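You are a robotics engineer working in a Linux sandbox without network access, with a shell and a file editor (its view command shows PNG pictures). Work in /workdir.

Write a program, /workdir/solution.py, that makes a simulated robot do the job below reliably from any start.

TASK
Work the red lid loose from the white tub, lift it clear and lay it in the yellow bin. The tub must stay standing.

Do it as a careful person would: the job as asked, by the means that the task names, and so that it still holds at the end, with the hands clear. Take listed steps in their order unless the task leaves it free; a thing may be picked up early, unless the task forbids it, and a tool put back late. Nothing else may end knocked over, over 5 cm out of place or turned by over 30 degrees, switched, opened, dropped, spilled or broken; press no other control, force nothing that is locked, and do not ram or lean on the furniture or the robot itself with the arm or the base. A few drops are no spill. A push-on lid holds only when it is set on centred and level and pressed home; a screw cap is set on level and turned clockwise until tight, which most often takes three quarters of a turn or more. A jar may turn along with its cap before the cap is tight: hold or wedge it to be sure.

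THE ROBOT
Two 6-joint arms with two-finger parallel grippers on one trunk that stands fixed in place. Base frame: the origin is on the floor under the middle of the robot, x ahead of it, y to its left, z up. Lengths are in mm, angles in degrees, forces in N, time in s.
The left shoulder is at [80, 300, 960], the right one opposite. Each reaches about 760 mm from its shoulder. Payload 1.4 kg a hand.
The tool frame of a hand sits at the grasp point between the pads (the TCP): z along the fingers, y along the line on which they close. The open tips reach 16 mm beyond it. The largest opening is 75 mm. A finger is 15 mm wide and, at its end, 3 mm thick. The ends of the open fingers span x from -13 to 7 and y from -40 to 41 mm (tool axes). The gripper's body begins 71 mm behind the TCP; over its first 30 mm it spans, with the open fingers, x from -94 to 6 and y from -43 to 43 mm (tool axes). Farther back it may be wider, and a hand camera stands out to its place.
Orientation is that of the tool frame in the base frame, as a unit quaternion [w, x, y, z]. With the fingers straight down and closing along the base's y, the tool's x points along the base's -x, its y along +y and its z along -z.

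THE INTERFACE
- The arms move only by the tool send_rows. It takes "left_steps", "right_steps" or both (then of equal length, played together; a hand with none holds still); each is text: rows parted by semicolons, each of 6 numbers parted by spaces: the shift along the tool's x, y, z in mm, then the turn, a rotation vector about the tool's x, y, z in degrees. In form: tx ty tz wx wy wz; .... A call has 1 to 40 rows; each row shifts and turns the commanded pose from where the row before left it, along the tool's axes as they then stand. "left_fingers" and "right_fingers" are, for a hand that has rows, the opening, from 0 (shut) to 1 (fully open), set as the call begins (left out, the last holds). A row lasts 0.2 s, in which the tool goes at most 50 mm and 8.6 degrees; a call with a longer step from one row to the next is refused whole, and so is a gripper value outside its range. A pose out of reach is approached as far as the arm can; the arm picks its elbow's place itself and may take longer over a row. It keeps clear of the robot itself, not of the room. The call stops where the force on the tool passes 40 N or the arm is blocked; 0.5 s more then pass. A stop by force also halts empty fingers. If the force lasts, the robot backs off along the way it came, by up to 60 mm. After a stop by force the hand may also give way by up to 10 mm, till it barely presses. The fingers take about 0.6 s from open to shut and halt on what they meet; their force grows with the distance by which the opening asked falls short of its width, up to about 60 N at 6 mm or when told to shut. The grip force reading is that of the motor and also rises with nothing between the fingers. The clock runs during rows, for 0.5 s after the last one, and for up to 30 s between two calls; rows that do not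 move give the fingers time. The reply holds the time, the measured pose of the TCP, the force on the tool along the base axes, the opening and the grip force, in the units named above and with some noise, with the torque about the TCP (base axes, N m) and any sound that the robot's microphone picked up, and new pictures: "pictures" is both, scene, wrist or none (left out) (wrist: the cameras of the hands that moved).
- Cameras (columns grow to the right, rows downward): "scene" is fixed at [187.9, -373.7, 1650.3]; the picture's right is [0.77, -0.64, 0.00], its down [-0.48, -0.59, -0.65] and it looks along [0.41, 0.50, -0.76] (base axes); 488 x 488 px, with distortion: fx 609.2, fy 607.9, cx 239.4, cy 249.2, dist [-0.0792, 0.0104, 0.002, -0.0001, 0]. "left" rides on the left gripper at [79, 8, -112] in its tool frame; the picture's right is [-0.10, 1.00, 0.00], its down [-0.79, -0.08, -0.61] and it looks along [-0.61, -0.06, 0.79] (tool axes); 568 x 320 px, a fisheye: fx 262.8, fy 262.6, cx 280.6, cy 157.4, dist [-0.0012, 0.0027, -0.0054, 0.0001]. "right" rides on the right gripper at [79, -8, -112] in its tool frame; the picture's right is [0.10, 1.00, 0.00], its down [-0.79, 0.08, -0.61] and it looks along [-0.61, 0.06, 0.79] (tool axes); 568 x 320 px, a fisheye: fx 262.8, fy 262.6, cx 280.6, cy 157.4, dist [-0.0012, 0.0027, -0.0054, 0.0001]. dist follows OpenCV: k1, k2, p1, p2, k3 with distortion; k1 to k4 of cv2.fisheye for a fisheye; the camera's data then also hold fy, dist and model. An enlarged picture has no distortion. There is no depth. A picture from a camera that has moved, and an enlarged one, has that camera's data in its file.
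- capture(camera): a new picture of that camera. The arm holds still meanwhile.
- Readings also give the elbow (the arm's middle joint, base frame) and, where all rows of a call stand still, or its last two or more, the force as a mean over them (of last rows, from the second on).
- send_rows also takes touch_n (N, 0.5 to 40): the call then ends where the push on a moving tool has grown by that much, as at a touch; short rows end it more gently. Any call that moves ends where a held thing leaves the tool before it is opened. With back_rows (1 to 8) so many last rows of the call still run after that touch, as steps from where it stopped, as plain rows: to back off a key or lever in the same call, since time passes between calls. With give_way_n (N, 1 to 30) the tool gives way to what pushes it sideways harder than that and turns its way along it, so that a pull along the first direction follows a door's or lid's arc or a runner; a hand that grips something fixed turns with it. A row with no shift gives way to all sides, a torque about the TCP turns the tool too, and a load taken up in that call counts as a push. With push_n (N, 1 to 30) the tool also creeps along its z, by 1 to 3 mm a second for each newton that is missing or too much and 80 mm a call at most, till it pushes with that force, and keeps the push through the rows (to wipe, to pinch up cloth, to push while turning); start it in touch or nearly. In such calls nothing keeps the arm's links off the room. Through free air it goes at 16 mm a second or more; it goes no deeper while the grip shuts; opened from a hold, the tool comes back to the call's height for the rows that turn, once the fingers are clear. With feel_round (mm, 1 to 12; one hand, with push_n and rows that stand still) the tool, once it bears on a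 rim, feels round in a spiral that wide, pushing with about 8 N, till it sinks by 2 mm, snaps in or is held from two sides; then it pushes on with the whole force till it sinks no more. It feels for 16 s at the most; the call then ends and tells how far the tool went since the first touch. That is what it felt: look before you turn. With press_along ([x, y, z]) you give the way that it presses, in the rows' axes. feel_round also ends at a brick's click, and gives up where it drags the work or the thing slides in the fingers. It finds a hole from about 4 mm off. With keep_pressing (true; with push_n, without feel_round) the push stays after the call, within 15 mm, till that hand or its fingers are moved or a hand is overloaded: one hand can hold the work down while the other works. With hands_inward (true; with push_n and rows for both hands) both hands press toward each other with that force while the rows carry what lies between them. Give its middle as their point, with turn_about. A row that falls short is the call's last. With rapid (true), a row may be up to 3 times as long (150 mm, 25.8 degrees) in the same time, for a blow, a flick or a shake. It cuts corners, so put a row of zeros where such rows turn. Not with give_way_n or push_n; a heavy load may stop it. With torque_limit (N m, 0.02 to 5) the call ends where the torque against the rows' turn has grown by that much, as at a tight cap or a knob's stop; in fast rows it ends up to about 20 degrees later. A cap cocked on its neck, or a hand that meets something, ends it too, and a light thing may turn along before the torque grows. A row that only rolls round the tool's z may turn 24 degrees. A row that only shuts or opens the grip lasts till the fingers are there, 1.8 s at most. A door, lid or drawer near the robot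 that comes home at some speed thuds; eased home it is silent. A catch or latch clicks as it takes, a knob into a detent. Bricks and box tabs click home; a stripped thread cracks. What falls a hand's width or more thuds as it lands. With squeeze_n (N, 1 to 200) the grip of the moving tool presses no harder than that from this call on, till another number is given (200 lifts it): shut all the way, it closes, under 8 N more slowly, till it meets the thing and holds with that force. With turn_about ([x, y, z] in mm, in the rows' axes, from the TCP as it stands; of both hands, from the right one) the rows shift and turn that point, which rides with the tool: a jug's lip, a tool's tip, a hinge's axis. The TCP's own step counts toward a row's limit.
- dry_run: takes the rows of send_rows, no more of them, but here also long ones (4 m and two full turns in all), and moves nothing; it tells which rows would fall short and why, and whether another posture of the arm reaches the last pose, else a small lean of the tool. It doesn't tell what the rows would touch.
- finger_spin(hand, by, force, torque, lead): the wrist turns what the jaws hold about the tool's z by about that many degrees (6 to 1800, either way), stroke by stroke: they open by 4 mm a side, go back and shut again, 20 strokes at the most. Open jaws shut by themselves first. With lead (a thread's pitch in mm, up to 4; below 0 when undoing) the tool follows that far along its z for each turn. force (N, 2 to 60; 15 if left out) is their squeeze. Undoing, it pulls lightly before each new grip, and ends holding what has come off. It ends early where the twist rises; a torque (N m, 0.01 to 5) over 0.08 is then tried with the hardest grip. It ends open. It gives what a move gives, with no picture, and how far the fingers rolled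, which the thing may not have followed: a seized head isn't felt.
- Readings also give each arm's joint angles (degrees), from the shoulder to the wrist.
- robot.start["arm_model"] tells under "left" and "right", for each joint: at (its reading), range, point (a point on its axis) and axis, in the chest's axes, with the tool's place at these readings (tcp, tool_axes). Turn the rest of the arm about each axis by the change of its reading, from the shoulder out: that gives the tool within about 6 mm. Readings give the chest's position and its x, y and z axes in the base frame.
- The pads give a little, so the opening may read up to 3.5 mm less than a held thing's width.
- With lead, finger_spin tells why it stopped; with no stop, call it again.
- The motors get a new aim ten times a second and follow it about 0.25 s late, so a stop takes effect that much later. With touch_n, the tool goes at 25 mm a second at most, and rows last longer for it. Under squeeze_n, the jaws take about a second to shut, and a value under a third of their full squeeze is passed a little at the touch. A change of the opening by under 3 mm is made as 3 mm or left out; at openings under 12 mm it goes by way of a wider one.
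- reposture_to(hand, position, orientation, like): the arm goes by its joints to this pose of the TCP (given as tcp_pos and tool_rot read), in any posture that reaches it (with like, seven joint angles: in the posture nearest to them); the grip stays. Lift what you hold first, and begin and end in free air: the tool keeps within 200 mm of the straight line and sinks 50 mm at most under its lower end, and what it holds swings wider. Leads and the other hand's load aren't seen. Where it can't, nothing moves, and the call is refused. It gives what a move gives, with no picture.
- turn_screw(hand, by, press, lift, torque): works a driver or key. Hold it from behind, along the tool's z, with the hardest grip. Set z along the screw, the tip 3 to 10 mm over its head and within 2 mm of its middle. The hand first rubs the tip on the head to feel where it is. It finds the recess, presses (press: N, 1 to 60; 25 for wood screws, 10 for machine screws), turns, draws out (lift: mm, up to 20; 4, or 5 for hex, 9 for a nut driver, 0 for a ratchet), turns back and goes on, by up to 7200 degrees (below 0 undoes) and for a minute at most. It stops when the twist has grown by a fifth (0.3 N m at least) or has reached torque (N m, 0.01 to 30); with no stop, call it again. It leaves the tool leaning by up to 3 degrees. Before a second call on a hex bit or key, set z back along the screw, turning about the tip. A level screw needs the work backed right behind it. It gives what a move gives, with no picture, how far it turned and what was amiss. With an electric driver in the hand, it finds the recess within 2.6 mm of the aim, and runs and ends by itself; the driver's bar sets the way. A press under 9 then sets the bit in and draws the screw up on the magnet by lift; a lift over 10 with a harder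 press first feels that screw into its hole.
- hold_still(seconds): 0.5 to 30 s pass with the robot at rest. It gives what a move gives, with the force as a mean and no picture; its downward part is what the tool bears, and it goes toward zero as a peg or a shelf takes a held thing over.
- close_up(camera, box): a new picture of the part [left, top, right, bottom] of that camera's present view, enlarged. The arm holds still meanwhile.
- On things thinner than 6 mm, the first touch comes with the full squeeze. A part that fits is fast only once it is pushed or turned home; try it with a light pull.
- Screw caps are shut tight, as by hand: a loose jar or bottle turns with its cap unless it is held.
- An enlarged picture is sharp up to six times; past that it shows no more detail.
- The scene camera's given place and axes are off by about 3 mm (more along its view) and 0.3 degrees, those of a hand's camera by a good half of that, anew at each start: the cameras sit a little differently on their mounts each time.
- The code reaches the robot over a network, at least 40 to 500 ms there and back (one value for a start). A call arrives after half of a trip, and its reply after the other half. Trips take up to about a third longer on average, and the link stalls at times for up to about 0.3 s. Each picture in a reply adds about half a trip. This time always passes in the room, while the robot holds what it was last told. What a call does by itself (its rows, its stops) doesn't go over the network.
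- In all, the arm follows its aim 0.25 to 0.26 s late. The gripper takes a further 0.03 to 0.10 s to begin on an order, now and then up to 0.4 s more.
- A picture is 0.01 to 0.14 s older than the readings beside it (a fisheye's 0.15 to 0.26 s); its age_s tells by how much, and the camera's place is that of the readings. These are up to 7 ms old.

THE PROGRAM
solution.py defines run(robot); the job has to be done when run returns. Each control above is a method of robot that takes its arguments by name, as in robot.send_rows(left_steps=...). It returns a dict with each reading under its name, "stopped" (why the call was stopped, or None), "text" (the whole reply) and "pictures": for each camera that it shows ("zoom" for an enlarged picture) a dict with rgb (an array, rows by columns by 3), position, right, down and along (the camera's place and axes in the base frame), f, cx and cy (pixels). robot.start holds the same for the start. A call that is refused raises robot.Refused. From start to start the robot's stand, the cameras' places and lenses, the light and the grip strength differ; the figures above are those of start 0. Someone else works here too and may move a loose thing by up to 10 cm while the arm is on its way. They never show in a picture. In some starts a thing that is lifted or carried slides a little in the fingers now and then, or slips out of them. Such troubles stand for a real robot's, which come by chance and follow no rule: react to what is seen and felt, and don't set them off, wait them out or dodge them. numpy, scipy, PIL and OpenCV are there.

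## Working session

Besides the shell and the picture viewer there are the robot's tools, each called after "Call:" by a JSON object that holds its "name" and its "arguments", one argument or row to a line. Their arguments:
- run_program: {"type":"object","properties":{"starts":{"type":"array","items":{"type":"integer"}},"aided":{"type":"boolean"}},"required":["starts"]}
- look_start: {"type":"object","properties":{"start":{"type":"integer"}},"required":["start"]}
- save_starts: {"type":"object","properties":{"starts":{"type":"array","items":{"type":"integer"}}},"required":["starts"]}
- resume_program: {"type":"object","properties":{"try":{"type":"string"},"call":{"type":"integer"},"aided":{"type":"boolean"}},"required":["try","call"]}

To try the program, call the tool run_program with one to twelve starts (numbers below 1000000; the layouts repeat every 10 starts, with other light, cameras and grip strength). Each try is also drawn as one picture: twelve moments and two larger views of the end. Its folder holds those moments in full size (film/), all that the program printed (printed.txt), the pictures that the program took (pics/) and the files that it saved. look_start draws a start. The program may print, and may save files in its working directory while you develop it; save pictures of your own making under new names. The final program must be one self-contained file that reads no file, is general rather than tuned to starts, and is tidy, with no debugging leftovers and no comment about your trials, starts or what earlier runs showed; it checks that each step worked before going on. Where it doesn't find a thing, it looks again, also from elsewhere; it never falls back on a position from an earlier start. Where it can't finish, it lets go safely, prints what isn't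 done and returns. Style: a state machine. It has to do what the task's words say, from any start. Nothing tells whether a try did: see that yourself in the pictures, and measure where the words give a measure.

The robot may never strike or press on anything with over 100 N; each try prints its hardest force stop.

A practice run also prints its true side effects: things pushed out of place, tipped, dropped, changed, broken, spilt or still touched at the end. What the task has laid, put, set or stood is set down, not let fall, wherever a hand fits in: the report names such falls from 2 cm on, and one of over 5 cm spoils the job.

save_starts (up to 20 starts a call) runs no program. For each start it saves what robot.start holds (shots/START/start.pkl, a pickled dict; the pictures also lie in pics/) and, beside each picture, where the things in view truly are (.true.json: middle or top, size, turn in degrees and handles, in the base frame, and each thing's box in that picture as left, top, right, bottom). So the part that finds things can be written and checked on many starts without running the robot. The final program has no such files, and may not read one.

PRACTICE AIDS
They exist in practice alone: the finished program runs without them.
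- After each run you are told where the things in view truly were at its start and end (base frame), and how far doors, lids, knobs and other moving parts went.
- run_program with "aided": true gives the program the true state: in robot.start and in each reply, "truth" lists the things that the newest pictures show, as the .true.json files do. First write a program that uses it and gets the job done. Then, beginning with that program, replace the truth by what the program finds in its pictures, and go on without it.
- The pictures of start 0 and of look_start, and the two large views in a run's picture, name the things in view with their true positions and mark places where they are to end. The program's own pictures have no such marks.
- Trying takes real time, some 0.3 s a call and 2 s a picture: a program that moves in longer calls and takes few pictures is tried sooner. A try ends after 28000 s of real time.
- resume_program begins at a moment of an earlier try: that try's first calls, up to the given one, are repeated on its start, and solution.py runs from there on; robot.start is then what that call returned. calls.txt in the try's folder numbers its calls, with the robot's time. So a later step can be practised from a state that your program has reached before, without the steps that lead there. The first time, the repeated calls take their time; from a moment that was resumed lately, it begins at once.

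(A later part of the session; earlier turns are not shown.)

```bash
cd /workdir; cat dev/e6.py; cat dev/col.py; cat dev/mont.py; cat shots/0/pics/*scene*.true.json; ls shots/0/pics runs/008_start0 runs/008_start0/pics
```

```text
def run(robot):
    b=Bot(robot)
    T=np.array(b.truth['stock tub']['centre']); T[2]=800
    B=np.array(b.truth['dispatch bin']['centre']); B[2]=800
    b.go({'left':([400,300,960],None),'right':([400,-300,960],None)},tag='up')
    RL=frame(-68,0,-107); ul=unit(-92)
    RR=frame(60,0,-90); ur=unit(60)
    tipL=RL@np.array([6,0,16.])
    travel(b,{'left':(T-ul*150+[-30,0,170],frame(-41,25,-85)),'right':(T-ur*150+[-30,0,170],frame(36,25,-72))},fingers={'right':.6,'left':0},pictures='both')
    travel(b,{'left':(T-ul*110+Z(130),RL),'right':(T-ur*120+Z(130)+RR[:,0]*15,RR)},pictures='both')
    b.go({'left':(T-ul*90-tipL+Z(78),RL),'right':(T-ur*100+Z(99),RR)},tag='pre',mm=10,fingers={'right':.45},pictures='wrist')
    nudge(b,{'right':ur*22},mm=3,tag='in',pictures='wrist')
    b.go({'right':(None,None)},fingers={'right':0},still=6,tag='shut',pictures='wrist')
    T=np.array(b.truth['stock tub']['centre']); T[2]=800
    b.go({'left':(T-ul*66-tipL+Z(78),RL)},tag='touch',mm=3,pictures='wrist')
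    base={h:b.meas(h) for h in('left','right')}
    base['right']=(base['right'][0]-Z(3),base['right'][1])
    d=unit(74); popped=False; w=12
    for N in (5,7,9,11,13,15,18):
        b.go({'left':loaded(b,'left',*base['left'],-d*N),'right':loaded(b,'right',*base['right'],d*N-Z(N*.3))},mm=4,deg=1.5,still=2,tag='N%d'%N)
        for k in range(4 if N==5 else 2):
            w+=4
            rep=b.go({'left':(None,None)},fingers={'left':w/75},still=2,tag='w%d'%w)
            if 'pop' in rep['text']: popped=True; break
        if popped or w>56: break
    b.go({'left':(None,None)},fingers={'left':(w+8)/75},still=2,tag='more',pictures='wrist')
    b.go({'left':base['left'],'right':(base['right'][0]+Z(8),base['right'][1])},mm=5,deg=2,tag='unload',pictures='wrist')
    nudge(b,{'right':Z(45),'left':-ul*10},mm=4,tag='lift',pictures='both')
    nudge(b,{'left':-ul*60+Z(40)},tag='away')
    R=frame(5,33,-90); u=unit(5)
    travel(b,{'right':(B-u*50+Z(200),R)},pictures='both')
    b.zoom(B+Z(40),110)
    b.go({'right':(B-u*50+Z(140),R)},mm=10,pictures='both')
    b.go({'right':(B-u*50+Z(90),R)},mm=5,pictures='both')
    b.go({'right':(None,None)},fingers={'right':.4},still=3,tag='open',pictures='both')
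    nudge(b,{'right':-R[:,2]*60},mm=10,tag='back',pictures='both')
    nudge(b,{'right':Z(60)},tag='back',pictures='both')
    b.zoom(B+Z(40),110)
import cv2, numpy as np, glob
def masks(rgb):
    f=cv2.GaussianBlur(rgb.astype(np.float32),(0,0),0.7)
    r,g,b=f[...,0],f[...,1],f[...,2]
    red=(r-np.maximum(g,b)>0.33*r+4)&(g-b<0.25*(r-b))&(r>28)
    yel=(np.minimum(r,g)-b>0.5*np.minimum(r,g)+4)&(g-b>0.45*(r-b))&(r>0.95*g)&(r>35)
    return red,yel
if __name__=='__main__':
    out=[]
    for s in range(40):
        im=cv2.imread(f'../shots/{s}/pics/000_scene.png'); red,yel=masks(im[...,::-1])
        o=im//3; o[red]=(0,0,255); o[yel]=(0,255,255)
        out.append(cv2.resize(o,(200,200),interpolation=cv2.INTER_AREA))
    A=np.vstack([np.hstack(out[i:i+8]) for i in range(0,40,8)])
    out=[]
    for f in sorted(glob.glob('../runs/008_start0/pics/*_right.png'))[1:13]+sorted(glob.glob('../runs/008_start0/pics/*_left.png'))[1:5]:
        im=cv2.imread(f); red,yel=masks(im[...,::-1])
        o=im//2; o[red]=(0,0,255); o[yel]=(0,255,255)
        out.append(cv2.resize(o,(400,225),interpolation=cv2.INTER_AREA))
    cv2.imwrite('../view/v.png',np.vstack([A]+[np.hstack(out[i:i+4]) for i in range(0,16,4)]))
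import sys, cv2, numpy as np, glob, os
def mont(files,out,cols=3,h=420):
    ims=[]
    for f in files:
        im=cv2.imread(f); s=h/im.shape[0]; im=cv2.resize(im,None,fx=s,fy=s,interpolation=cv2.INTER_CUBIC if s>1 else cv2.INTER_AREA)
        cv2.putText(im,os.path.basename(f)[:-4],(4,14),0,.5,(0,255,0),1); ims.append(im)
    rows=[np.hstack(ims[i:i+cols]) for i in range(0,len(ims),cols)]
    W=max(r.shape[1] for r in rows)
    cv2.imwrite(out,np.vstack([np.pad(r,((0,0),(0,W-r.shape[1]),(0,0))) for r in rows]))
if __name__=='__main__':
    mont(sys.argv[3:],'/workdir/view/v.png',int(sys.argv[1]),int(sys.argv[2]))
{"time_s": 0.0, "things": [{"name": "stock tub", "centre": [600.0, 100.0, 850.0], "size": [132.0, 129.0, 100.0], "yaw": 90.0, "tilt": 0, "foot_top_z": [800.0, 900.0], "box": [209, 281, 284, 324]}, {"name": "dispatch bin", "centre": [640.0, -170.0, 840.0], "size": [180.0, 240.0, 80.0], "yaw": 90.0, "tilt": 0, "foot_top_z": [800.0, 880.0], "box": [284, 285, 490, 445]}, {"name": "stock tub lid", "centre": [600.0, 100.0, 898.0], "size": [143.0, 141.0, 11.0], "yaw": 90.0, "tilt": 0, "foot_top_z": [892.0, 903.0], "box": [202, 225, 291, 298]}, {"name": "cut lining piece", "centre": [659.0, 411.0, 800.0], "corners": [[523.0, 554.0, 800.0], [541.0, 254.0, 800.0], [805.0, 264.0, 800.0], [786.0, 564.0, 800.0]], "top_z": 800.0, "own_corners": [[805.0, 264.0, 800.0], [786.0, 564.0, 800.0], [523.0, 554.0, 800.0], [541.0, 254.0, 800.0]], "lies_open": 1.0, "box": [101, 125, 271, 260]}, {"name": "top thread cupboard drawer", "centre": [621.0, 350.0, 630.0], "handles": [[465.0, 350.0, 660.0]], "moves": "slides", "axis": [-1.0, 0.0, 0.0], "now": 0.0, "shut_open": [0.0, 308.0], "box": [74, 230, 196, 393]}, {"name": "impulse sealer cord", "centre": [698.0, -552.0, 895.0], "corners":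 [[467.0, -650.0, 895.0], [467.0, -650.0, 895.0], [880.0, -521.0, 926.0], [879.0, -521.0, 940.0]], "top_z": 990.0}]}runs/008_start0:
calls.txt
film
film.png
pics
printed.txt
solution.py

runs/008_start0/pics:
000_left.json
000_left.png
000_right.json
000_right.png
000_scene.json
000_scene.png
002_left.json
002_left.png
002_right.json
002_right.png
002_scene.json
002_scene.png
003_left.json
003_left.png
003_right.json
003_right.png
003_scene.json
003_scene.png
004_left.json
004_left.png
004_right.json
004_right.png
005_right.json
005_right.png
007_right.json
007_right.png
008_left.json
008_left.png
031_left.json
031_left.png
032_left.json
032_left.png
032_right.json
032_right.png
034_left.json
034_left.png
034_right.json
034_right.png
034_scene.json
034_scene.png
036_right.json
036_right.png
036_scene.json
036_scene.png
037_zoom.json
037_zoom.png
038_right.json
038_right.png
038_scene.json
038_scene.png
039_right.json
039_right.png
039_scene.json
039_scene.png
040_right.json
040_right.png
040_scene.json
040_scene.png
041_right.json
041_right.png
041_scene.json
041_scene.png
042_right.json
042_right.png
042_scene.json
042_scene.png
043_zoom.json
043_zoom.png

shots/0/pics:
000_left.json
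000_left.png
000_left.true.json
000_right.json
000_right.png
000_right.true.json
000_scene.json
000_scene.png
000_scene.true.json
```

View /workdir/runs/008_start0/film.png

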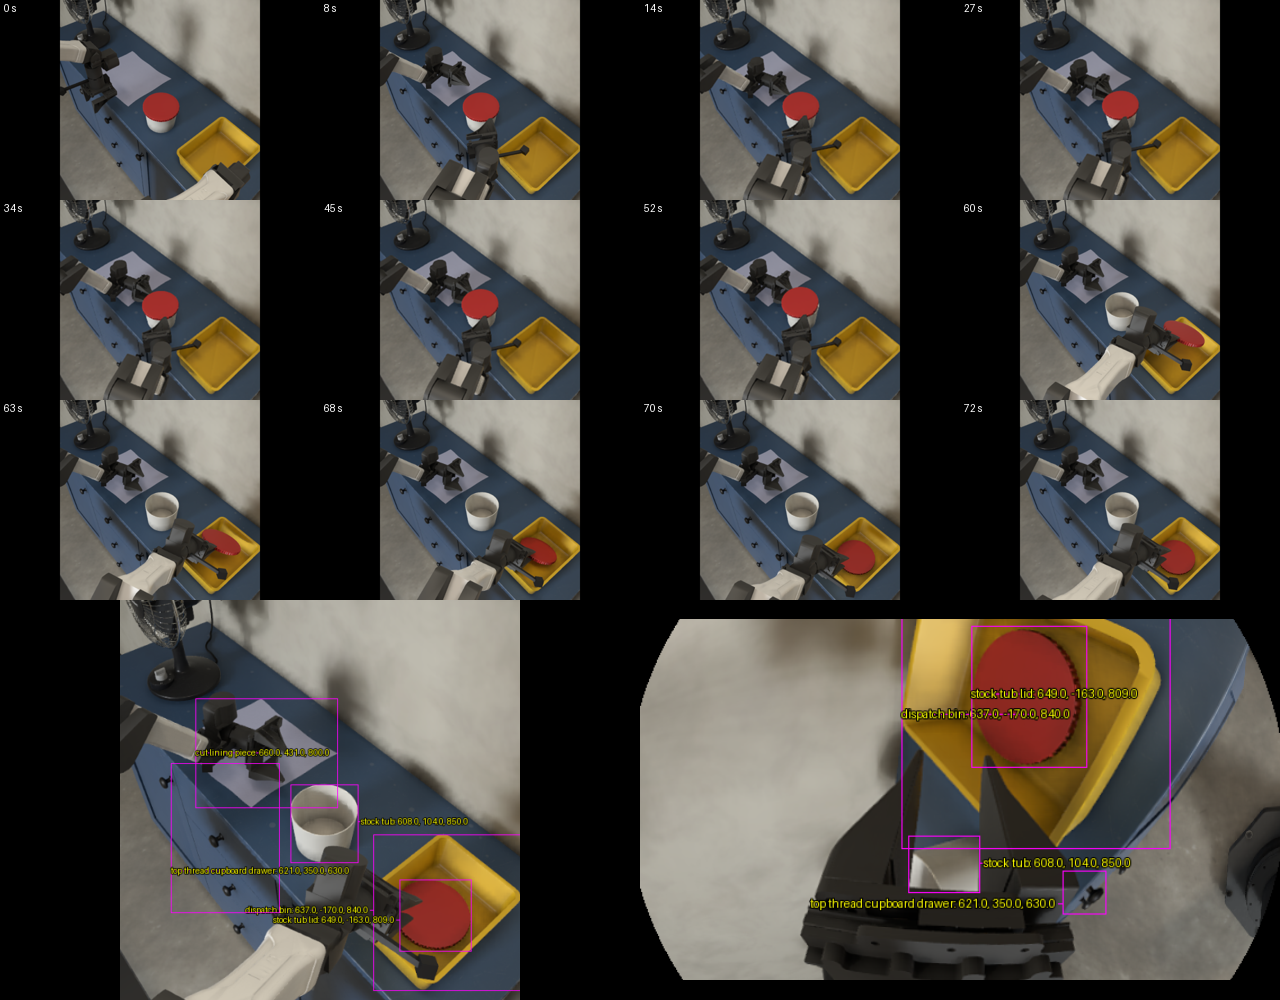

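```bash
cd /workdir; cat runs/008_start0/printed.txt | cut -c1-230 | head -150; python3 dev/mont.py 3 300 runs/008_start0/pics/00[2-8]_right.png runs/008_start0/pics/00[2-8]_left.png runs/008_start0/pics/03[1-8]_right.png
```

```text
[1] t1.3 up l p[397.6 298.9 952.6] e[-2.4 -1.1 -7.4] r[ 0.1  1.1 -0. ] F[-4.4 -0.8 -3.6] T[-0.02, -0.08, 0.03] w75.0 g0.1
[1] t1.3 up r p[ 399.6 -300.5  954.2] e[-0.4 -0.5 -5.8] r[-0.  1. -0.] F[-1.2  0.6 -2.4] T[-0.02, -0.05, -0.03] w75.0 g0.0
          tub [600. 100. 850.] tilt 0 yaw 90.0  lid [600. 100. 898.] tilt 0 yaw 90.0 
[2] t5.9 travel l p[572.4 249.2 969.3] e[-2.8 -0.7 -0.7] r[ 0.4  0.5 -0. ] F[-6.2 -2.   0.3] T[0.05, -0.01, 0.05] w0.0 g46.4
[2] t5.9 travel r p[496.1 -32.7 975.6] e[ 1.1 -2.8  5.6] r[ 0.6 -0.2 -0.6] F[-3.  -2.6  1.6] T[0.04, 0.06, -0.06] w45.0 g0.1
[3] t8.5 travel l p[605.  211.6 934.5] e[1.2 1.7 4.5] r[ 0.3 -0.2  0.6] F[-2.7 -0.1  0.7] T[0.03, 0.02, 0.09] w0.0 g46.5
[3] t8.5 travel r p[550.8 -11.9 931.8] e[-2.2 -0.5  1.8] r[ 0.1  0.4 -0.2] F[-4.6 -2.2  2.7] T[0.01, 0.13, -0.06] w45.0 g0.1
[4] t10.9 pre l p[603.3 209.  880.4] e[0.8 2.1 4.2] r[0.3 0.  0.3] F[-9.1 -0.8  5.8] T[0.0, 0.07, 0.02] w0.0 g45.8
[4] t10.9 pre r p[549.6  11.8 899.7] e[-0.4 -1.6  0.7] r[0.  0.4 0.3] F[-2.  -3.5  2.8] T[-0.04, 0.13, 0.01] w34.0 g0.1
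[5] t13.6 in r p[559.7  30.8 905.3] e[-1.3 -1.7  6.3] r[ 0.5 -0.5  0.2] F[-3.5 -2.2  3.1] T[0.04, -0.04, 0.03] w34.0 g0.2
          tub [602. 103. 850.] tilt 0 yaw 90.0  lid [602. 103. 898.] tilt 0 yaw 90.0 
[6] t16.1 shut r p[560.8  31.6 905.8] e[-0.2 -0.9  6.8] r[ 0.7 -0.9  0.3] F[-1.6 -1.7  1.1] T[0.04, 0.09, 0.03] w10.0 g59.6
          tub [604. 105. 852.] tilt 2 yaw 91.0  lid [602. 105. 900.] tilt 2 yaw 91.0 
[7] t18.4 touch l p[604.  189.5 880.1] e[-1.6  1.6  3.9] r[ 0.3 -0.1 -0.2] F[-2.4  0.3  0.6] T[0.01, 0.0, -0.06] w0.0 g46.0
[8] t21.0 N5 l p[602.6 186.5 880. ] e[10.4 16.7  1.8] r[ 0.1 -0.3  3.7] F[ 6.2  4.3 -2.5] T[0.01, -0.02, 0.01] w0.0 g45.5
[8] t21.0 N5 r p[558.7  34.5 905.6] e[ 11.8 -14.4  16.7] r[ 1.2 -2.6 -3.5] F[-2.2 -5.6  2.8] T[-0.01, 0.23, -0.08] w10.0 g60.2
          tub [604. 106. 852.] tilt 2 yaw 91.0  lid [602. 106. 900.] tilt 2 yaw 91.0 
[9] t22.7 w16 l p[603.1 186.7 884. ] e[10.9 16.9  5.8] r[-0.3 -0.6  3.6] F[-0.9  3.6  1.4] T[0.05, -0.04, 0.02] w16.1 g0.0
          tub [604. 105. 853.] tilt 2 yaw 91.0  lid [602. 106. 900.] tilt 2 yaw 91.0 
[10] t24.2 w20 l p[602.9 186.6 882.1] e[10.7 16.8  3.9] r[ 0.1 -1.   3.8] F[ 2.6  4.4 -1.3] T[0.0, -0.01, 0.04] w19.9 g0.0
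          tub [604. 105. 853.] tilt 3 yaw 91.0  lid [602. 106. 900.] tilt 3 yaw 91.0 
[11] t25.9 w24 l p[602.4 186.4 880. ] e[10.2 16.6  1.8] r[ 0.2 -0.4  3.5] F[ 2.6  4.4 -0.9] T[-0.01, 0.0, 0.08] w23.8 g0.0
[12] t27.3 w28 l p[602.3 186.6 879.9] e[10.1 16.8  1.7] r[ 0.  -0.2  3.8] F[ 1.8  4.8 -0.6] T[-0.01, -0.07, 0.02] w27.6 g0.0
          tub [604. 105. 854.] tilt 3 yaw 91.0  lid [602. 106. 901.] tilt 3 yaw 91.0 
[13] t29.1 N7 l p[601.7 185.7 878.6] e[14.4 23.2  1.1] r[ 0.1 -0.3  5.3] F[ 4.7  5.8 -1.1] T[0.14, -0.01, -0.01] w27.8 g0.0
[13] t29.1 N7 r p[558.7  34.7 906.1] e[ 17.6 -20.6  23. ] r[ 2.  -3.8 -5. ] F[-3.2 -6.   3.6] T[0.08, 0.12, -0.07] w9.9 g60.4
          tub [604. 105. 853.] tilt 3 yaw 91.0  lid [602. 106. 900.] tilt 3 yaw 91.0 
[14] t30.7 w32 l p[601.5 185.9 877.3] e[14.2 23.4 -0.2] r[0.1 0.2 5.2] F[0.6 6.1 0.1] T[0.0, -0.07, 0.11] w31.5 g0.0
[15] t32.1 w36 l p[601.3 185.7 875.5] e[14.  23.2 -2. ] r[0.1 0.5 5.2] F[-1.   6.1 -1.2] T[-0.03, -0.08, 0.07] w36.3 g0.1
          tub [604. 105. 853.] tilt 3 yaw 91.0  lid [602. 106. 901.] tilt 3 yaw 91.0 
[16] t33.8 N9 l p[600.4 185.  875.5] e[18.1 29.8 -1.4] r[0.1 0.4 6.9] F[-2.1  6.7  1.1] T[0.15, -0.02, 0.07] w36.3 g0.1
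[16] t33.8 N9 r p[558.2  35.6 906.2] e[ 23.2 -25.9  28.7] r[ 2.6 -4.8 -6.2] F[-3.4 -8.3  3.9] T[0.07, 0.1, -0.12] w9.9 g59.7
[17] t35.2 w40 l p[600.6 185.1 873.6] e[18.3 29.9 -3.3] r[0.3 0.3 7. ] F[ 2.5  7.4 -1.4] T[0.12, -0.01, 0.03] w40.0 g0.0
          tub [603. 105. 853.] tilt 3 yaw 91.0  lid [601. 106. 901.] tilt 3 yaw 91.0 
[18] t36.6 w44 l p[600.7 185.2 873. ] e[18.4 30.  -3.9] r[0.3 0.2 7.1] F[ 0.7  6.8 -0.9] T[0.11, -0.07, 0.05] w43.9 g0.2
          tub [603. 105. 853.] tilt 3 yaw 91.0  lid [601. 107. 901.] tilt 3 yaw 91.0 
[19] t38.4 N11 l p[600.3 184.3 872.3] e[23.3 36.2 -3.9] r[ 0.7 -0.1  8.6] F[ 3.   8.7 -1.1] T[0.23, -0.04, 0.0] w43.8 g0.0
[19] t38.4 N11 r p[557.7  36.4 906. ] e[ 28.9 -31.1  33.8] r[ 3.  -5.9 -7.5] F[-2.2 -9.4  3.6] T[0.16, 0.03, -0.05] w9.9 g59.2
          tub [603. 106. 853.] tilt 3 yaw 92.0  lid [601. 107. 901.] tilt 3 yaw 91.0 
[20] t39.8 w48 l p[600.1 184.2 872.8] e[23.1 36.1 -3.4] r[ 0.8 -0.9  8.6] F[ 3.9 10.1 -1.4] T[0.38, -0.03, 0.25] w47.1 g0.1
          tub [603. 106. 855.] tilt 3 yaw 92.0  lid [601. 107. 902.] tilt 3 yaw 92.0 
[21] t41.4 w52 l p[599.5 184.1 873.6] e[22.5 36.  -2.6] r[ 0.8 -1.8  8.4] F[ 1.   8.2 -0.7] T[0.41, -0.19, 0.03] w50.9 g0.0
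          tub [603. 106. 857.] tilt 3 yaw 92.0  lid [600. 107. 905.] tilt 3 yaw 92.0 
[22] t43.2 N13 l p[599.  183.9 874.1] e[27.  42.5 -1.4] r[ 0.6 -1.6  9.9] F[ 2.4 10.5 -1.1] T[0.25, -0.17, 0.03] w51.4 g0.1
[22] t43.2 N13 r p[556.9  37.1 909.7] e[ 34.3 -36.2  43.9] r[ 3.9 -8.2 -8.8] F[ -4.1 -11.9   4.6] T[0.35, -0.19, -0.11] w9.9 g59.9
          tub [603. 106. 858.] tilt 4 yaw 92.0  lid [600. 107. 906.] tilt 4 yaw 92.0 
[23] t44.9 w56 l p[598.7 183.6 875.5] e[26.7 42.2  0. ] r[ 0.6 -2.1  9.8] F[-0.2 11.7  0.2] T[0.59, -0.1, 0.51] w55.5 g0.1
          tub [604. 107. 861.] tilt 5 yaw 92.0  lid [600. 107. 908.] tilt 5 yaw 92.0 
[24] t46.3 w60 l p[598.3 184.  876.9] e[26.3 42.6  1.4] r[ 0.5 -2.4  9.4] F[ 4.7 11.6 -1.8] T[0.41, -0.12, 0.04] w58.6 g0.0
          tub [604. 108. 863.] tilt 5 yaw 92.0  lid [600. 108. 911.] tilt 5 yaw 92.0 
[25] t47.9 more l p[596.4 184.3 879.3] e[24.4 42.9  3.8] r[ 0.5 -3.8  8.8] F[ 3.2 11.3 -0.7] T[0.6, -0.17, 0.19] w67.2 g0.1
     | heard: pop
          tub [604. 109. 866.] tilt 6 yaw 93.0  lid [599. 109. 916.] tilt 7 yaw 92.0 
[26] t51.8 unload l p[601.1 189.3 881.7] e[-2.9 -0.2  1.6] r[ 0.3 -2.  -0.8] F[-1.6  0.7  1. ] T[0.3, -0.04, 0.23] w67.3 g0.0
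[26] t51.8 unload r p[561.3  32.7 919. ] e[0.5 0.9 8.1] r[ 0.8 -2.   0.1] F[ 2.8  1.4 -2.3] T[0.16, -0.04, 0.03] w10.0 g60.1
          tub [608. 104. 850.] tilt 0 yaw 94.0  lid [601. 108. 918.] tilt 6 yaw 92.0 
[27] t55.3 lift r p[560.6  33.4 948.2] e[-0.2  1.6 -7.7] r[-0.4  0.3  0.2] F[ 3.5  1.6 -3.2] T[0.03, -0.08, 0.07] w10.0 g60.6
[27] t55.3 lift l p[602.  192.9 882.3] e[-2.3 -6.6  2.2] r[ 0.4 -1.7 -0.7] F[-2.2 -1.4  1.5] T[0.06, -0.13, 0.05] w67.6 g0.1
          tub [608. 104. 850.] tilt 0 yaw 94.0  lid [600. 108. 943.] tilt 4 yaw 92.0 
[28] t57.1 away l p[604.7 257.7 909.9] e[ -1.7  -1.8 -10.2] r[0.2 0.8 0.2] F[-0.2 -0.6 -2.7] T[0.08, -0.08, 0.07] w67.6 g0.1
[29] t59.9 travel r p[ 588.6 -172.   999. ] e[-1.6  2.4 -1. ] r[-0.4 -0.1  0.7] F[-4.7 -1.6 -1.3] T[-0.02, -0.03, 0.04] w10.0 g59.4
          tub [608. 104. 850.] tilt 0 yaw 94.0  lid [ 657. -157.  954.] tilt 31 yaw 42.0 
[30] t62.7  r p[ 589.7 -171.3  945.9] e[-0.5  3.1  5.9] r[-0.4 -0.1  0.7] F[0.4 0.4 2.3] T[-0.04, 0.1, 0.1] w10.0 g59.9
          tub [608. 104. 850.] tilt 0 yaw 94.0  lid [ 659. -157.  900.] tilt 31 yaw 42.0 
[31] t65.7  r p[ 590.  -171.7  894.9] e[-0.2  2.7  4.9] r[-0.4 -0.2  0.6] F[0.4 0.4 2.3] T[-0.01, 0.13, 0.07] w10.0 g60.3
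          tub [608. 104. 850.] tilt 0 yaw 94.0  lid [ 659. -158.  849.] tilt 32 yaw 41.0 
[32] t67.8 open r p[ 590.  -172.4  894.5] e[-0.2  2.   4.5] r[-0.1 -0.1  0.4] F[-0.8  0.3  1.2] T[-0.05, 0.04, 0.04] w30.1 g0.1
          tub [608. 104. 850.] tilt 0 yaw 94.0  lid [ 657. -159.  843.] tilt 29 yaw 41.0 
[33] t70.1 back r p[ 541.6 -178.2  919.5] e[ 1.5  0.5 -3.2] r[-0.2 -0.3  0.3] F[ 5.2  1.5 -1.3] T[-0.04, -0.03, 0.09] w30.1 g0.0
          tub [608. 104. 850.] tilt 0 yaw 94.0  lid [ 649. -163.  809.] tilt 0 yaw 40.0 
[34] t71.5 back r p[ 537.9 -178.5  973.8] e[-2.2  0.2 -8.9] r[-0.6  0.6  0.3] F[ 1.3  0.1 -3.6] T[0.0, -0.12, 0.1] w30.1 g0.0
```

View /workdir/view/v.png

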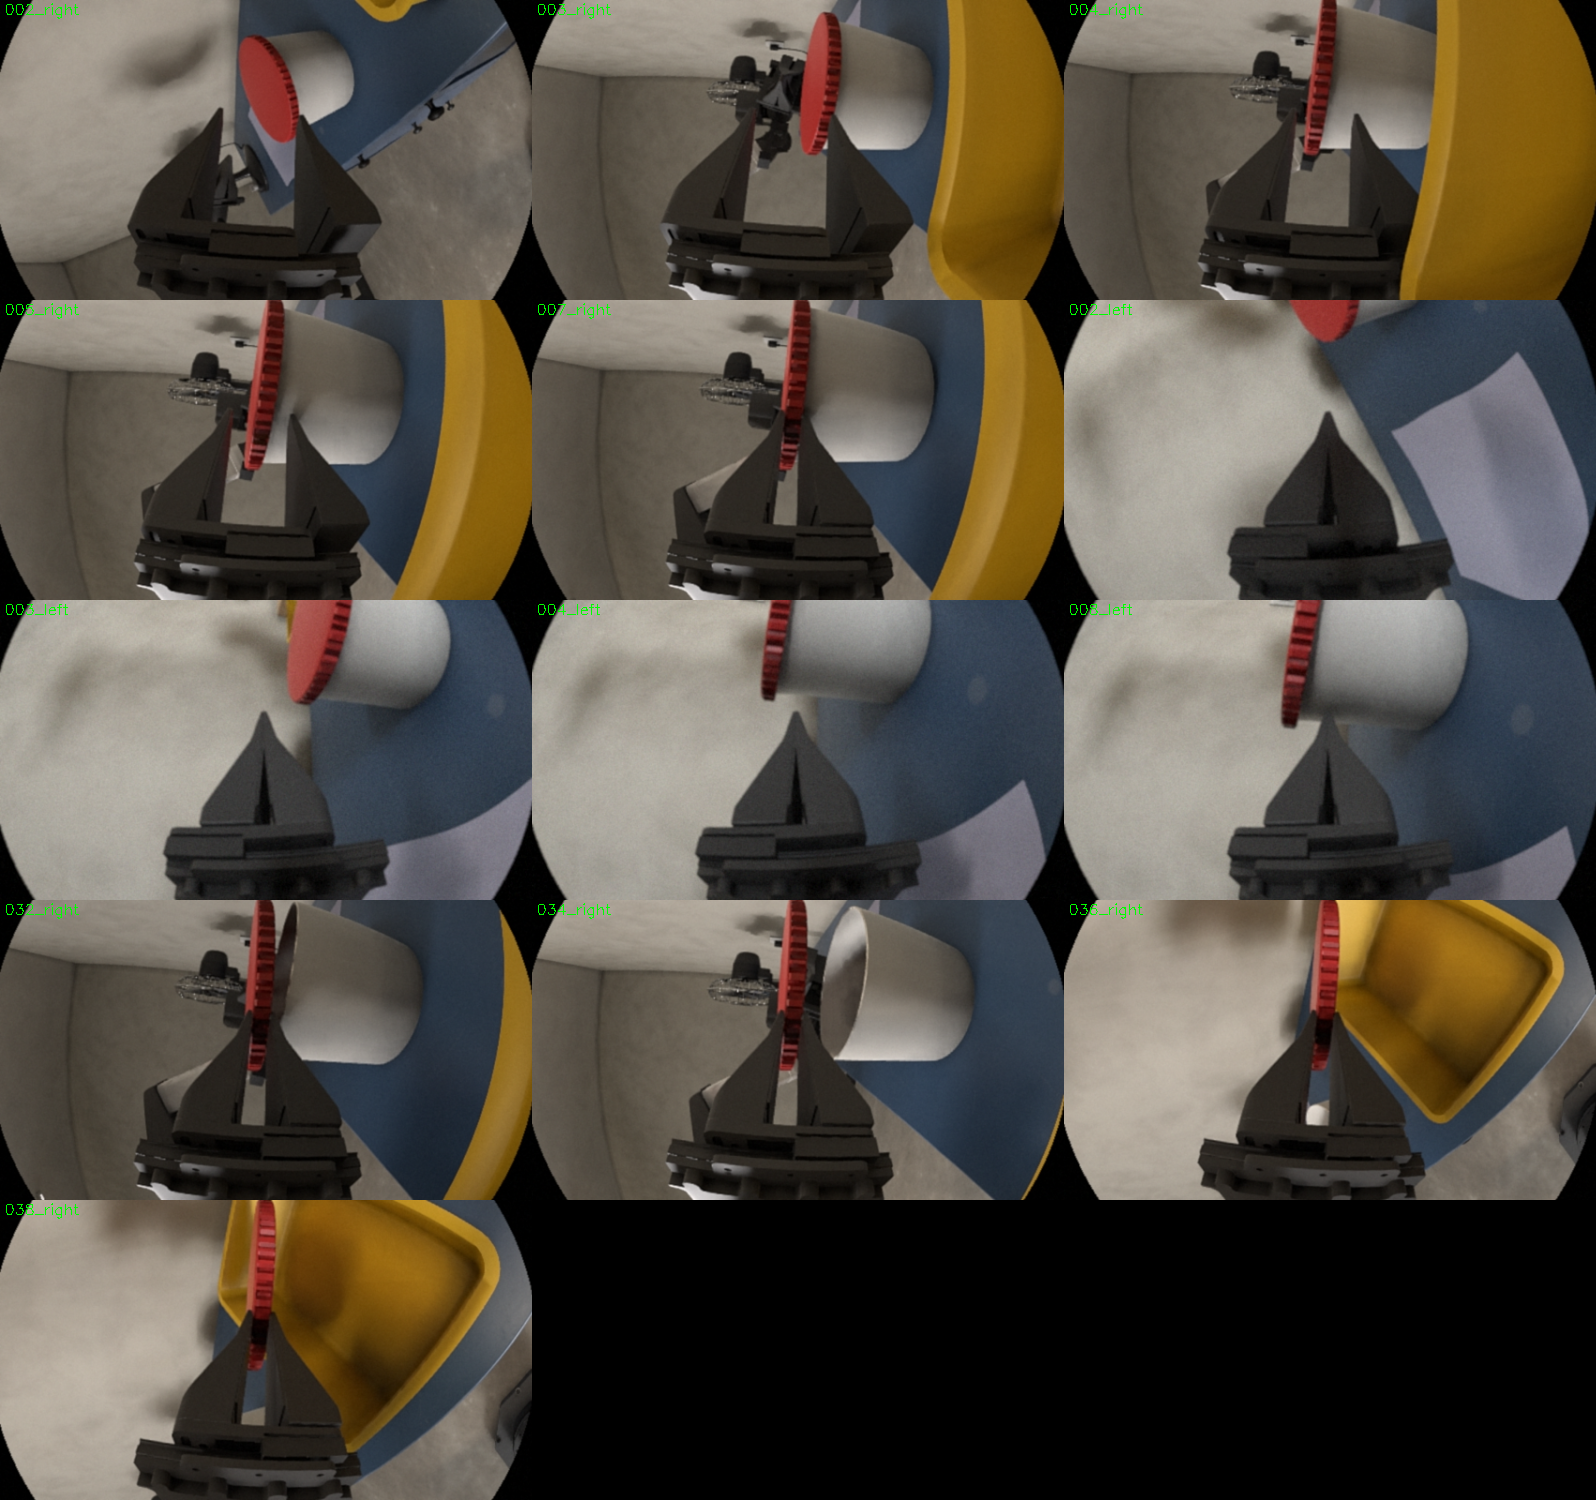

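```bash
cd /workdir; cat runs/007_start0/printed.txt | cut -c1-200 | head -70; cat dev/e5.py
```

```text
[1] t1.3 up l p[397.6 298.9 952.6] e[-2.4 -1.1 -7.4] r[ 0.1  1.1 -0. ] F[-4.4 -0.8 -3.6] T[-0.02, -0.08, 0.03] w75.0 g0.1
[1] t1.3 up r p[ 399.6 -300.5  954.2] e[-0.4 -0.5 -5.8] r[-0.  1. -0.] F[-1.2  0.6 -2.4] T[-0.02, -0.05, -0.03] w75.0 g0.0
          tub [600. 100. 850.] tilt 0 yaw 90.0  lid [600. 100. 898.] tilt 0 yaw 90.0 
[2] t5.9 travel l p[572.7 249.4 969.3] e[-2.5 -0.5 -0.7] r[0.7 0.6 0. ] F[ 0.6 -0.2  0.6] T[0.05, 0.05, 0.07] w0.0 g46.4
[2] t5.9 travel r p[496.2 -32.4 976.3] e[ 1.2 -2.5  6.3] r[ 0.5 -0.4 -0.6] F[-2.7 -1.9  2.2] T[0.04, 0.09, -0.08] w33.3 g0.1
[3] t8.2 travel l p[605.2 211.8 933.2] e[1.4 1.9 3.2] r[ 0.2 -0.   0.4] F[-9.6 -1.2  4.1] T[0.02, 0.05, 0.1] w0.0 g45.7
[3] t8.2 travel r p[538.1  -4.3 932.4] e[-1.9 -0.4  2.4] r[ 0.1  0.2 -0.1] F[-4.6 -1.1  4.1] T[-0.01, 0.06, -0.03] w33.3 g0.0
[4] t10.2 pre l p[602.7 208.8 880. ] e[0.2 1.9 3.8] r[0.1 0.1 0.1] F[-5.5 -0.4  4.4] T[0.01, 0.08, 0.03] w0.0 g45.9
[4] t10.2 pre r p[549.2  11.1 900.2] e[-0.8 -2.3  1.2] r[0.  0.4 0.4] F[-3.8 -2.3  4.4] T[-0.01, 0.07, 0.02] w33.3 g0.0
[5] t12.6 in r p[560.6  30.6 905.4] e[-0.4 -1.9  6.4] r[ 0.4 -0.6  0.3] F[-4.  -3.   3.1] T[0.02, -0.05, 0.06] w33.3 g0.1
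          tub [602. 103. 850.] tilt 0 yaw 90.0  lid [602. 103. 898.] tilt 0 yaw 90.0 
[6] t15.1 shut r p[560.5  30.9 905.5] e[-0.5 -1.6  6.5] r[ 0.4 -0.6  0.3] F[-1.7 -1.3  2.3] T[0.06, 0.15, 0.03] w10.0 g60.1
          tub [604. 104. 852.] tilt 2 yaw 90.0  lid [602. 104. 900.] tilt 2 yaw 90.0 
[7] t17.4 touch l p[604.8 189.2 880.2] e[-0.8  2.3  4. ] r[ 0.1 -0.1 -0.3] F[-4.8  0.1  2.6] T[0.02, 0.02, -0.08] w0.0 g46.1
          tub [604. 104. 852.] tilt 2 yaw 90.0  lid [602. 105. 900.] tilt 2 yaw 90.0 
[8] t20.0 N5 l p[603.2 185.7 880.3] e[10.2 16.2  2. ] r[-0.1 -0.   3.6] F[-1.9  3.2  0.3] T[0.0, -0.06, 0.1] w0.0 g45.6
[8] t20.0 N5 r p[558.8  33.8 905.4] e[ 12.2 -14.4  16.5] r[ 1.3 -2.5 -3.5] F[-2.4 -4.6  3.4] T[0.03, 0.12, -0.05] w10.0 g60.2
          tub [604. 105. 852.] tilt 2 yaw 90.0  lid [602. 106. 900.] tilt 2 yaw 90.0 
      moved left [-1.6 -3.5  0.1] [-0.  -0.  -0.7]
      moved right [-1.7  2.7  2.7] [0.2 0.1 0.4]
[9] t22.6 N10 l p[601.9 183.6 879.9] e[21.3 32.6  3.4] r[-0.1  0.2  7.4] F[2.1 8.3 0.7] T[0.0, 0.01, 0.14] w0.0 g46.1
[9] t22.6 N10 r p[557.8  35.4 904.7] e[ 26.3 -28.5  29.4] r[ 2.4 -4.9 -7.1] F[-3.7 -8.2  4.2] T[0.08, 0.18, -0.11] w10.0 g60.3
          tub [603. 105. 852.] tilt 2 yaw 90.0  lid [602. 106. 900.] tilt 2 yaw 90.0 
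      moved left [-2.9 -5.6 -0.3] [-0.   0.1 -1. ]
      moved right [-2.7  4.3  2. ] [0.3 0.3 0.6]
[10] t25.2 N15 l p[601.5 181.9 879.8] e[34.  48.3  5. ] r[-0.   0.  11.4] F[ 2.5 12.5  0.6] T[0.03, 0.02, 0.15] w0.0 g46.3
[10] t25.2 N15 r p[556.7  36.6 904.3] e[ 41.2 -41.7  41.9] r[  3.6  -7.3 -10.5] F[ -4.8 -12.7   5. ] T[0.18, 0.09, -0.13] w10.0 g60.4
      moved left [-3.3 -7.3 -0.4] [-0.  -0.  -1.2]
      moved right [-3.8  5.5  1.6] [0.4 0.6 0.9]
[11] t27.4 w12 l p[601.6 182.  882.8] e[34.1 48.4  8. ] r[-0.1 -0.6 11.5] F[ 2.8 11.9  0.2] T[0.05, 0.03, 0.18] w11.8 g0.1
          tub [603. 105. 852.] tilt 2 yaw 91.0  lid [602. 106. 899.] tilt 2 yaw 91.0 
[12] t29.2 w16 l p[602.4 182.  883.8] e[34.9 48.4  9. ] r[-0.3 -0.5 11.6] F[ 3.6 11.4  1. ] T[-0.02, -0.02, 0.16] w14.8 g0.0
[13] t30.9 w20 l p[601.9 182.3 882.1] e[34.4 48.7  7.3] r[-0.  -0.8 11.6] F[ 4.6 12.3  0.1] T[-0.01, -0.02, 0.16] w19.3 g0.1
          tub [603. 105. 852.] tilt 2 yaw 91.0  lid [602. 106. 899.] tilt 2 yaw 90.0 
[14] t32.7 w24 l p[601.6 182.4 882.4] e[34.1 48.8  7.6] r[-0.1 -0.9 11.5] F[ 3.8 12.7  0.3] T[0.16, 0.07, 0.15] w24.1 g0.0
     | heard: pop
          tub [602. 105. 852.] tilt 2 yaw 91.0  lid [602. 106. 901.] tilt 2 yaw 90.0 
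[15] t34.5 w28 l p[602.  182.3 883. ] e[34.5 48.7  8.2] r[ 0.2 -1.1 11.4] F[ 5.7 12.1 -0.7] T[0.03, -0.04, 0.14] w27.8 g0.1
          tub [602. 105. 852.] tilt 2 yaw 91.0  lid [602. 106. 903.] tilt 2 yaw 90.0 
[16] t36.3 w32 l p[601.  182.5 883.6] e[33.5 48.9  8.8] r[-0.3 -0.9 11.4] F[ 2.4 11.9  0.2] T[0.03, -0.08, 0.16] w31.2 g0.1
          tub [602. 104. 852.] tilt 3 yaw 91.0  lid [602. 106. 905.] tilt 3 yaw 90.0 
[17] t38.1 w36 l p[601.  182.4 883.9] e[33.5 48.8  9.1] r[-0.2 -1.  11.3] F[ 2.1 12.2  0.8] T[0.05, -0.09, 0.16] w35.7 g0.1
          tub [602. 104. 853.] tilt 3 yaw 92.0  lid [602. 106. 906.] tilt 4 yaw 90.0 
def run(robot):
    b=Bot(robot)
    T=np.array(b.truth['stock tub']['centre']); T[2]=800
    b.go({'left':([400,300,960],None),'right':([400,-300,960],None)},tag='up')
    RL=frame(-68,0,-107); ul=unit(-92)
    RR=frame(60,0,-90); ur=unit(60)
    tipL=RL@np.array([6,0,16.])
    travel(b,{'left':(T-ul*150+[-30,0,170],frame(-41,25,-85)),'right':(T-ur*150+[-30,0,170],frame(36,25,-72))},fingers={'right':.45,'left':0})
    travel(b,{'left':(T-ul*110+Z(130),RL),'right':(T-ur*120+Z(130),RR)})
    b.go({'left':(T-ul*90-tipL+Z(78),RL),'right':(T-ur*100+Z(99),RR)},tag='pre',mm=10)
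    nudge(b,{'right':ur*22},mm=3,tag='in',pictures='wrist')
    b.go({'right':(None,None)},fingers={'right':0},still=6,tag='shut',pictures='wrist')
    T=np.array(b.truth['stock tub']['centre']); T[2]=800
    b.go({'left':(T-ul*66-tipL+Z(78),RL)},tag='touch',mm=3,pictures='wrist')
    base={h:b.meas(h) for h in('left','right')}
    base['right']=(base['right'][0]-Z(3),base['right'][1])
    d=unit(74)
    for N in (5,10,15):
        b.go({'left':loaded(b,'left',*base['left'],-d*N),'right':loaded(b,'right',*base['right'],d*N-Z(N*.3))},mm=4,deg=1.5,still=2,tag='N%d'%N)
        for h in base: print('      moved',h,b.meas(h)[0]-base[h][0],np.degrees(Rot.from_matrix(b.meas(h)[1]@base[h][1].T).as_rotvec()))
    b.take(robot.capture(camera='left'))
    for w in (12,16,20,24,28,32,36):
        rep=b.go({'left':(None,None)},fingers={'left':w/75},still=3,tag='w%d'%w,pictures='wrist' if w in(16,24,36) else 'none')
    b.take(robot.capture(camera='right'))
    b.zoom(T+Z(60),90)
```

```bash
cd /workdir; python3 -c "
import pickle,numpy as np
s=pickle.load(open('shots/0/start.pkl','rb'))
for k,v in s['arm_model']['right'].items(): print(k,v)
print(s['arm_model'].keys()); print(s['arm_model']['left']['range'])
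print({k:v for k,v in s['pictures']['right'].items() if k!='rgb'})
print(s.keys())
"; cat runs/008_start0/pics/003_right.json; cat runs/008_start0/pics/037_zoom.json; python3 dev/mont.py 2 600 runs/008_start0/pics/037_zoom.png runs/008_start0/pics/043_zoom.png runs/008_start0/pics/003_scene.png runs/008_start0/pics/000_scene.png
```

```text
at [0.23, 26.82, 0.0, 93.28, 59.79, 90.47, -0.29]
range [[-148.0, 173.0], [-88.0, 118.0], [0.0, 0.0], [2.0, 175.0], [-88.0, 88.0], [2.0, 178.0], [-118.0, 118.0]]
point [[60.0, -300.0, -40.9], [80.0, -299.9, 0.0], [80.0, -299.9, 0.0], [199.1, -299.4, 235.6], [441.2, -298.5, 164.6], [480.8, -298.3, 90.7], [441.4, -298.8, 55.3]]
axis [[0.0, 0.0, 1.0], [-0.0039, 1.0, 0.0], [0.0, 0.0, 0.0], [-0.0039, 1.0, 0.0], [-0.0039, 1.0, 0.0], [-1.0, -0.0039, -0.0018], [0.0018, -0.0081, -1.0]]
slides [False, False, False, False, False, False, False]
tcp [397.6, -300.2, -75.8]
tool_axes [[-1.0, -0.0091, -0.0017], [-0.0091, 0.9999, -0.0081], [0.0018, -0.0081, -1.0]]
dict_keys(['left', 'right'])
[[-148.0, 173.0], [-88.0, 118.0], [0.0, 0.0], [2.0, 175.0], [-88.0, 88.0], [2.0, 178.0], [-118.0, 118.0]]
{'position': array([ 318.2, -307.8,  995.6]), 'right': array([-0.1071,  0.9942, -0.008 ]), 'down': array([0.7854, 0.0895, 0.6125]), 'along': array([ 0.6097,  0.0594, -0.7904]), 'f': 262.8, 'cx': 280.6, 'cy': 157.4, 'fy': 262.6, 'dist': array([-0.0012,  0.0027, -0.0054,  0.0001]), 'model': 'fisheye', 'age_s': 0.215}
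dict_keys(['stopped', 'text', 't', 'left_tcp_pos', 'left_tool_rot', 'left_force', 'left_wrist_torque', 'left_width', 'left_gripper_force', 'left_joint angles', 'left_elbow', 'right_tcp_pos', 'right_tool_rot', 'right_force', 'right_wrist_torque', 'right_width', 'right_gripper_force', 'right_joint angles', 'right_elbow', 'chest position', 'chest axes', 'pictures', 'arm_model'])
{"position": [562.3, -148.6, 938.2], "right": [0.0768, -0.0457, -0.9959], "down": [-0.9886, -0.1337, -0.0701], "along": [-0.1299, 0.99, -0.0555], "f": 262.8, "cx": 280.6, "cy": 157.4, "fy": 262.6, "dist": [-0.0012, 0.0027, -0.0054, 0.0001], "model": "fisheye", "age_s": 0.199}{"position": [187.9, -373.7, 1650.3], "right": [0.7721, -0.6355, 0.0], "down": [-0.4823, -0.5859, -0.6513], "along": [0.4139, 0.5028, -0.7588], "f": 1316.1, "cx": -70.7, "cy": -38.6, "age_s": 0.099}
```

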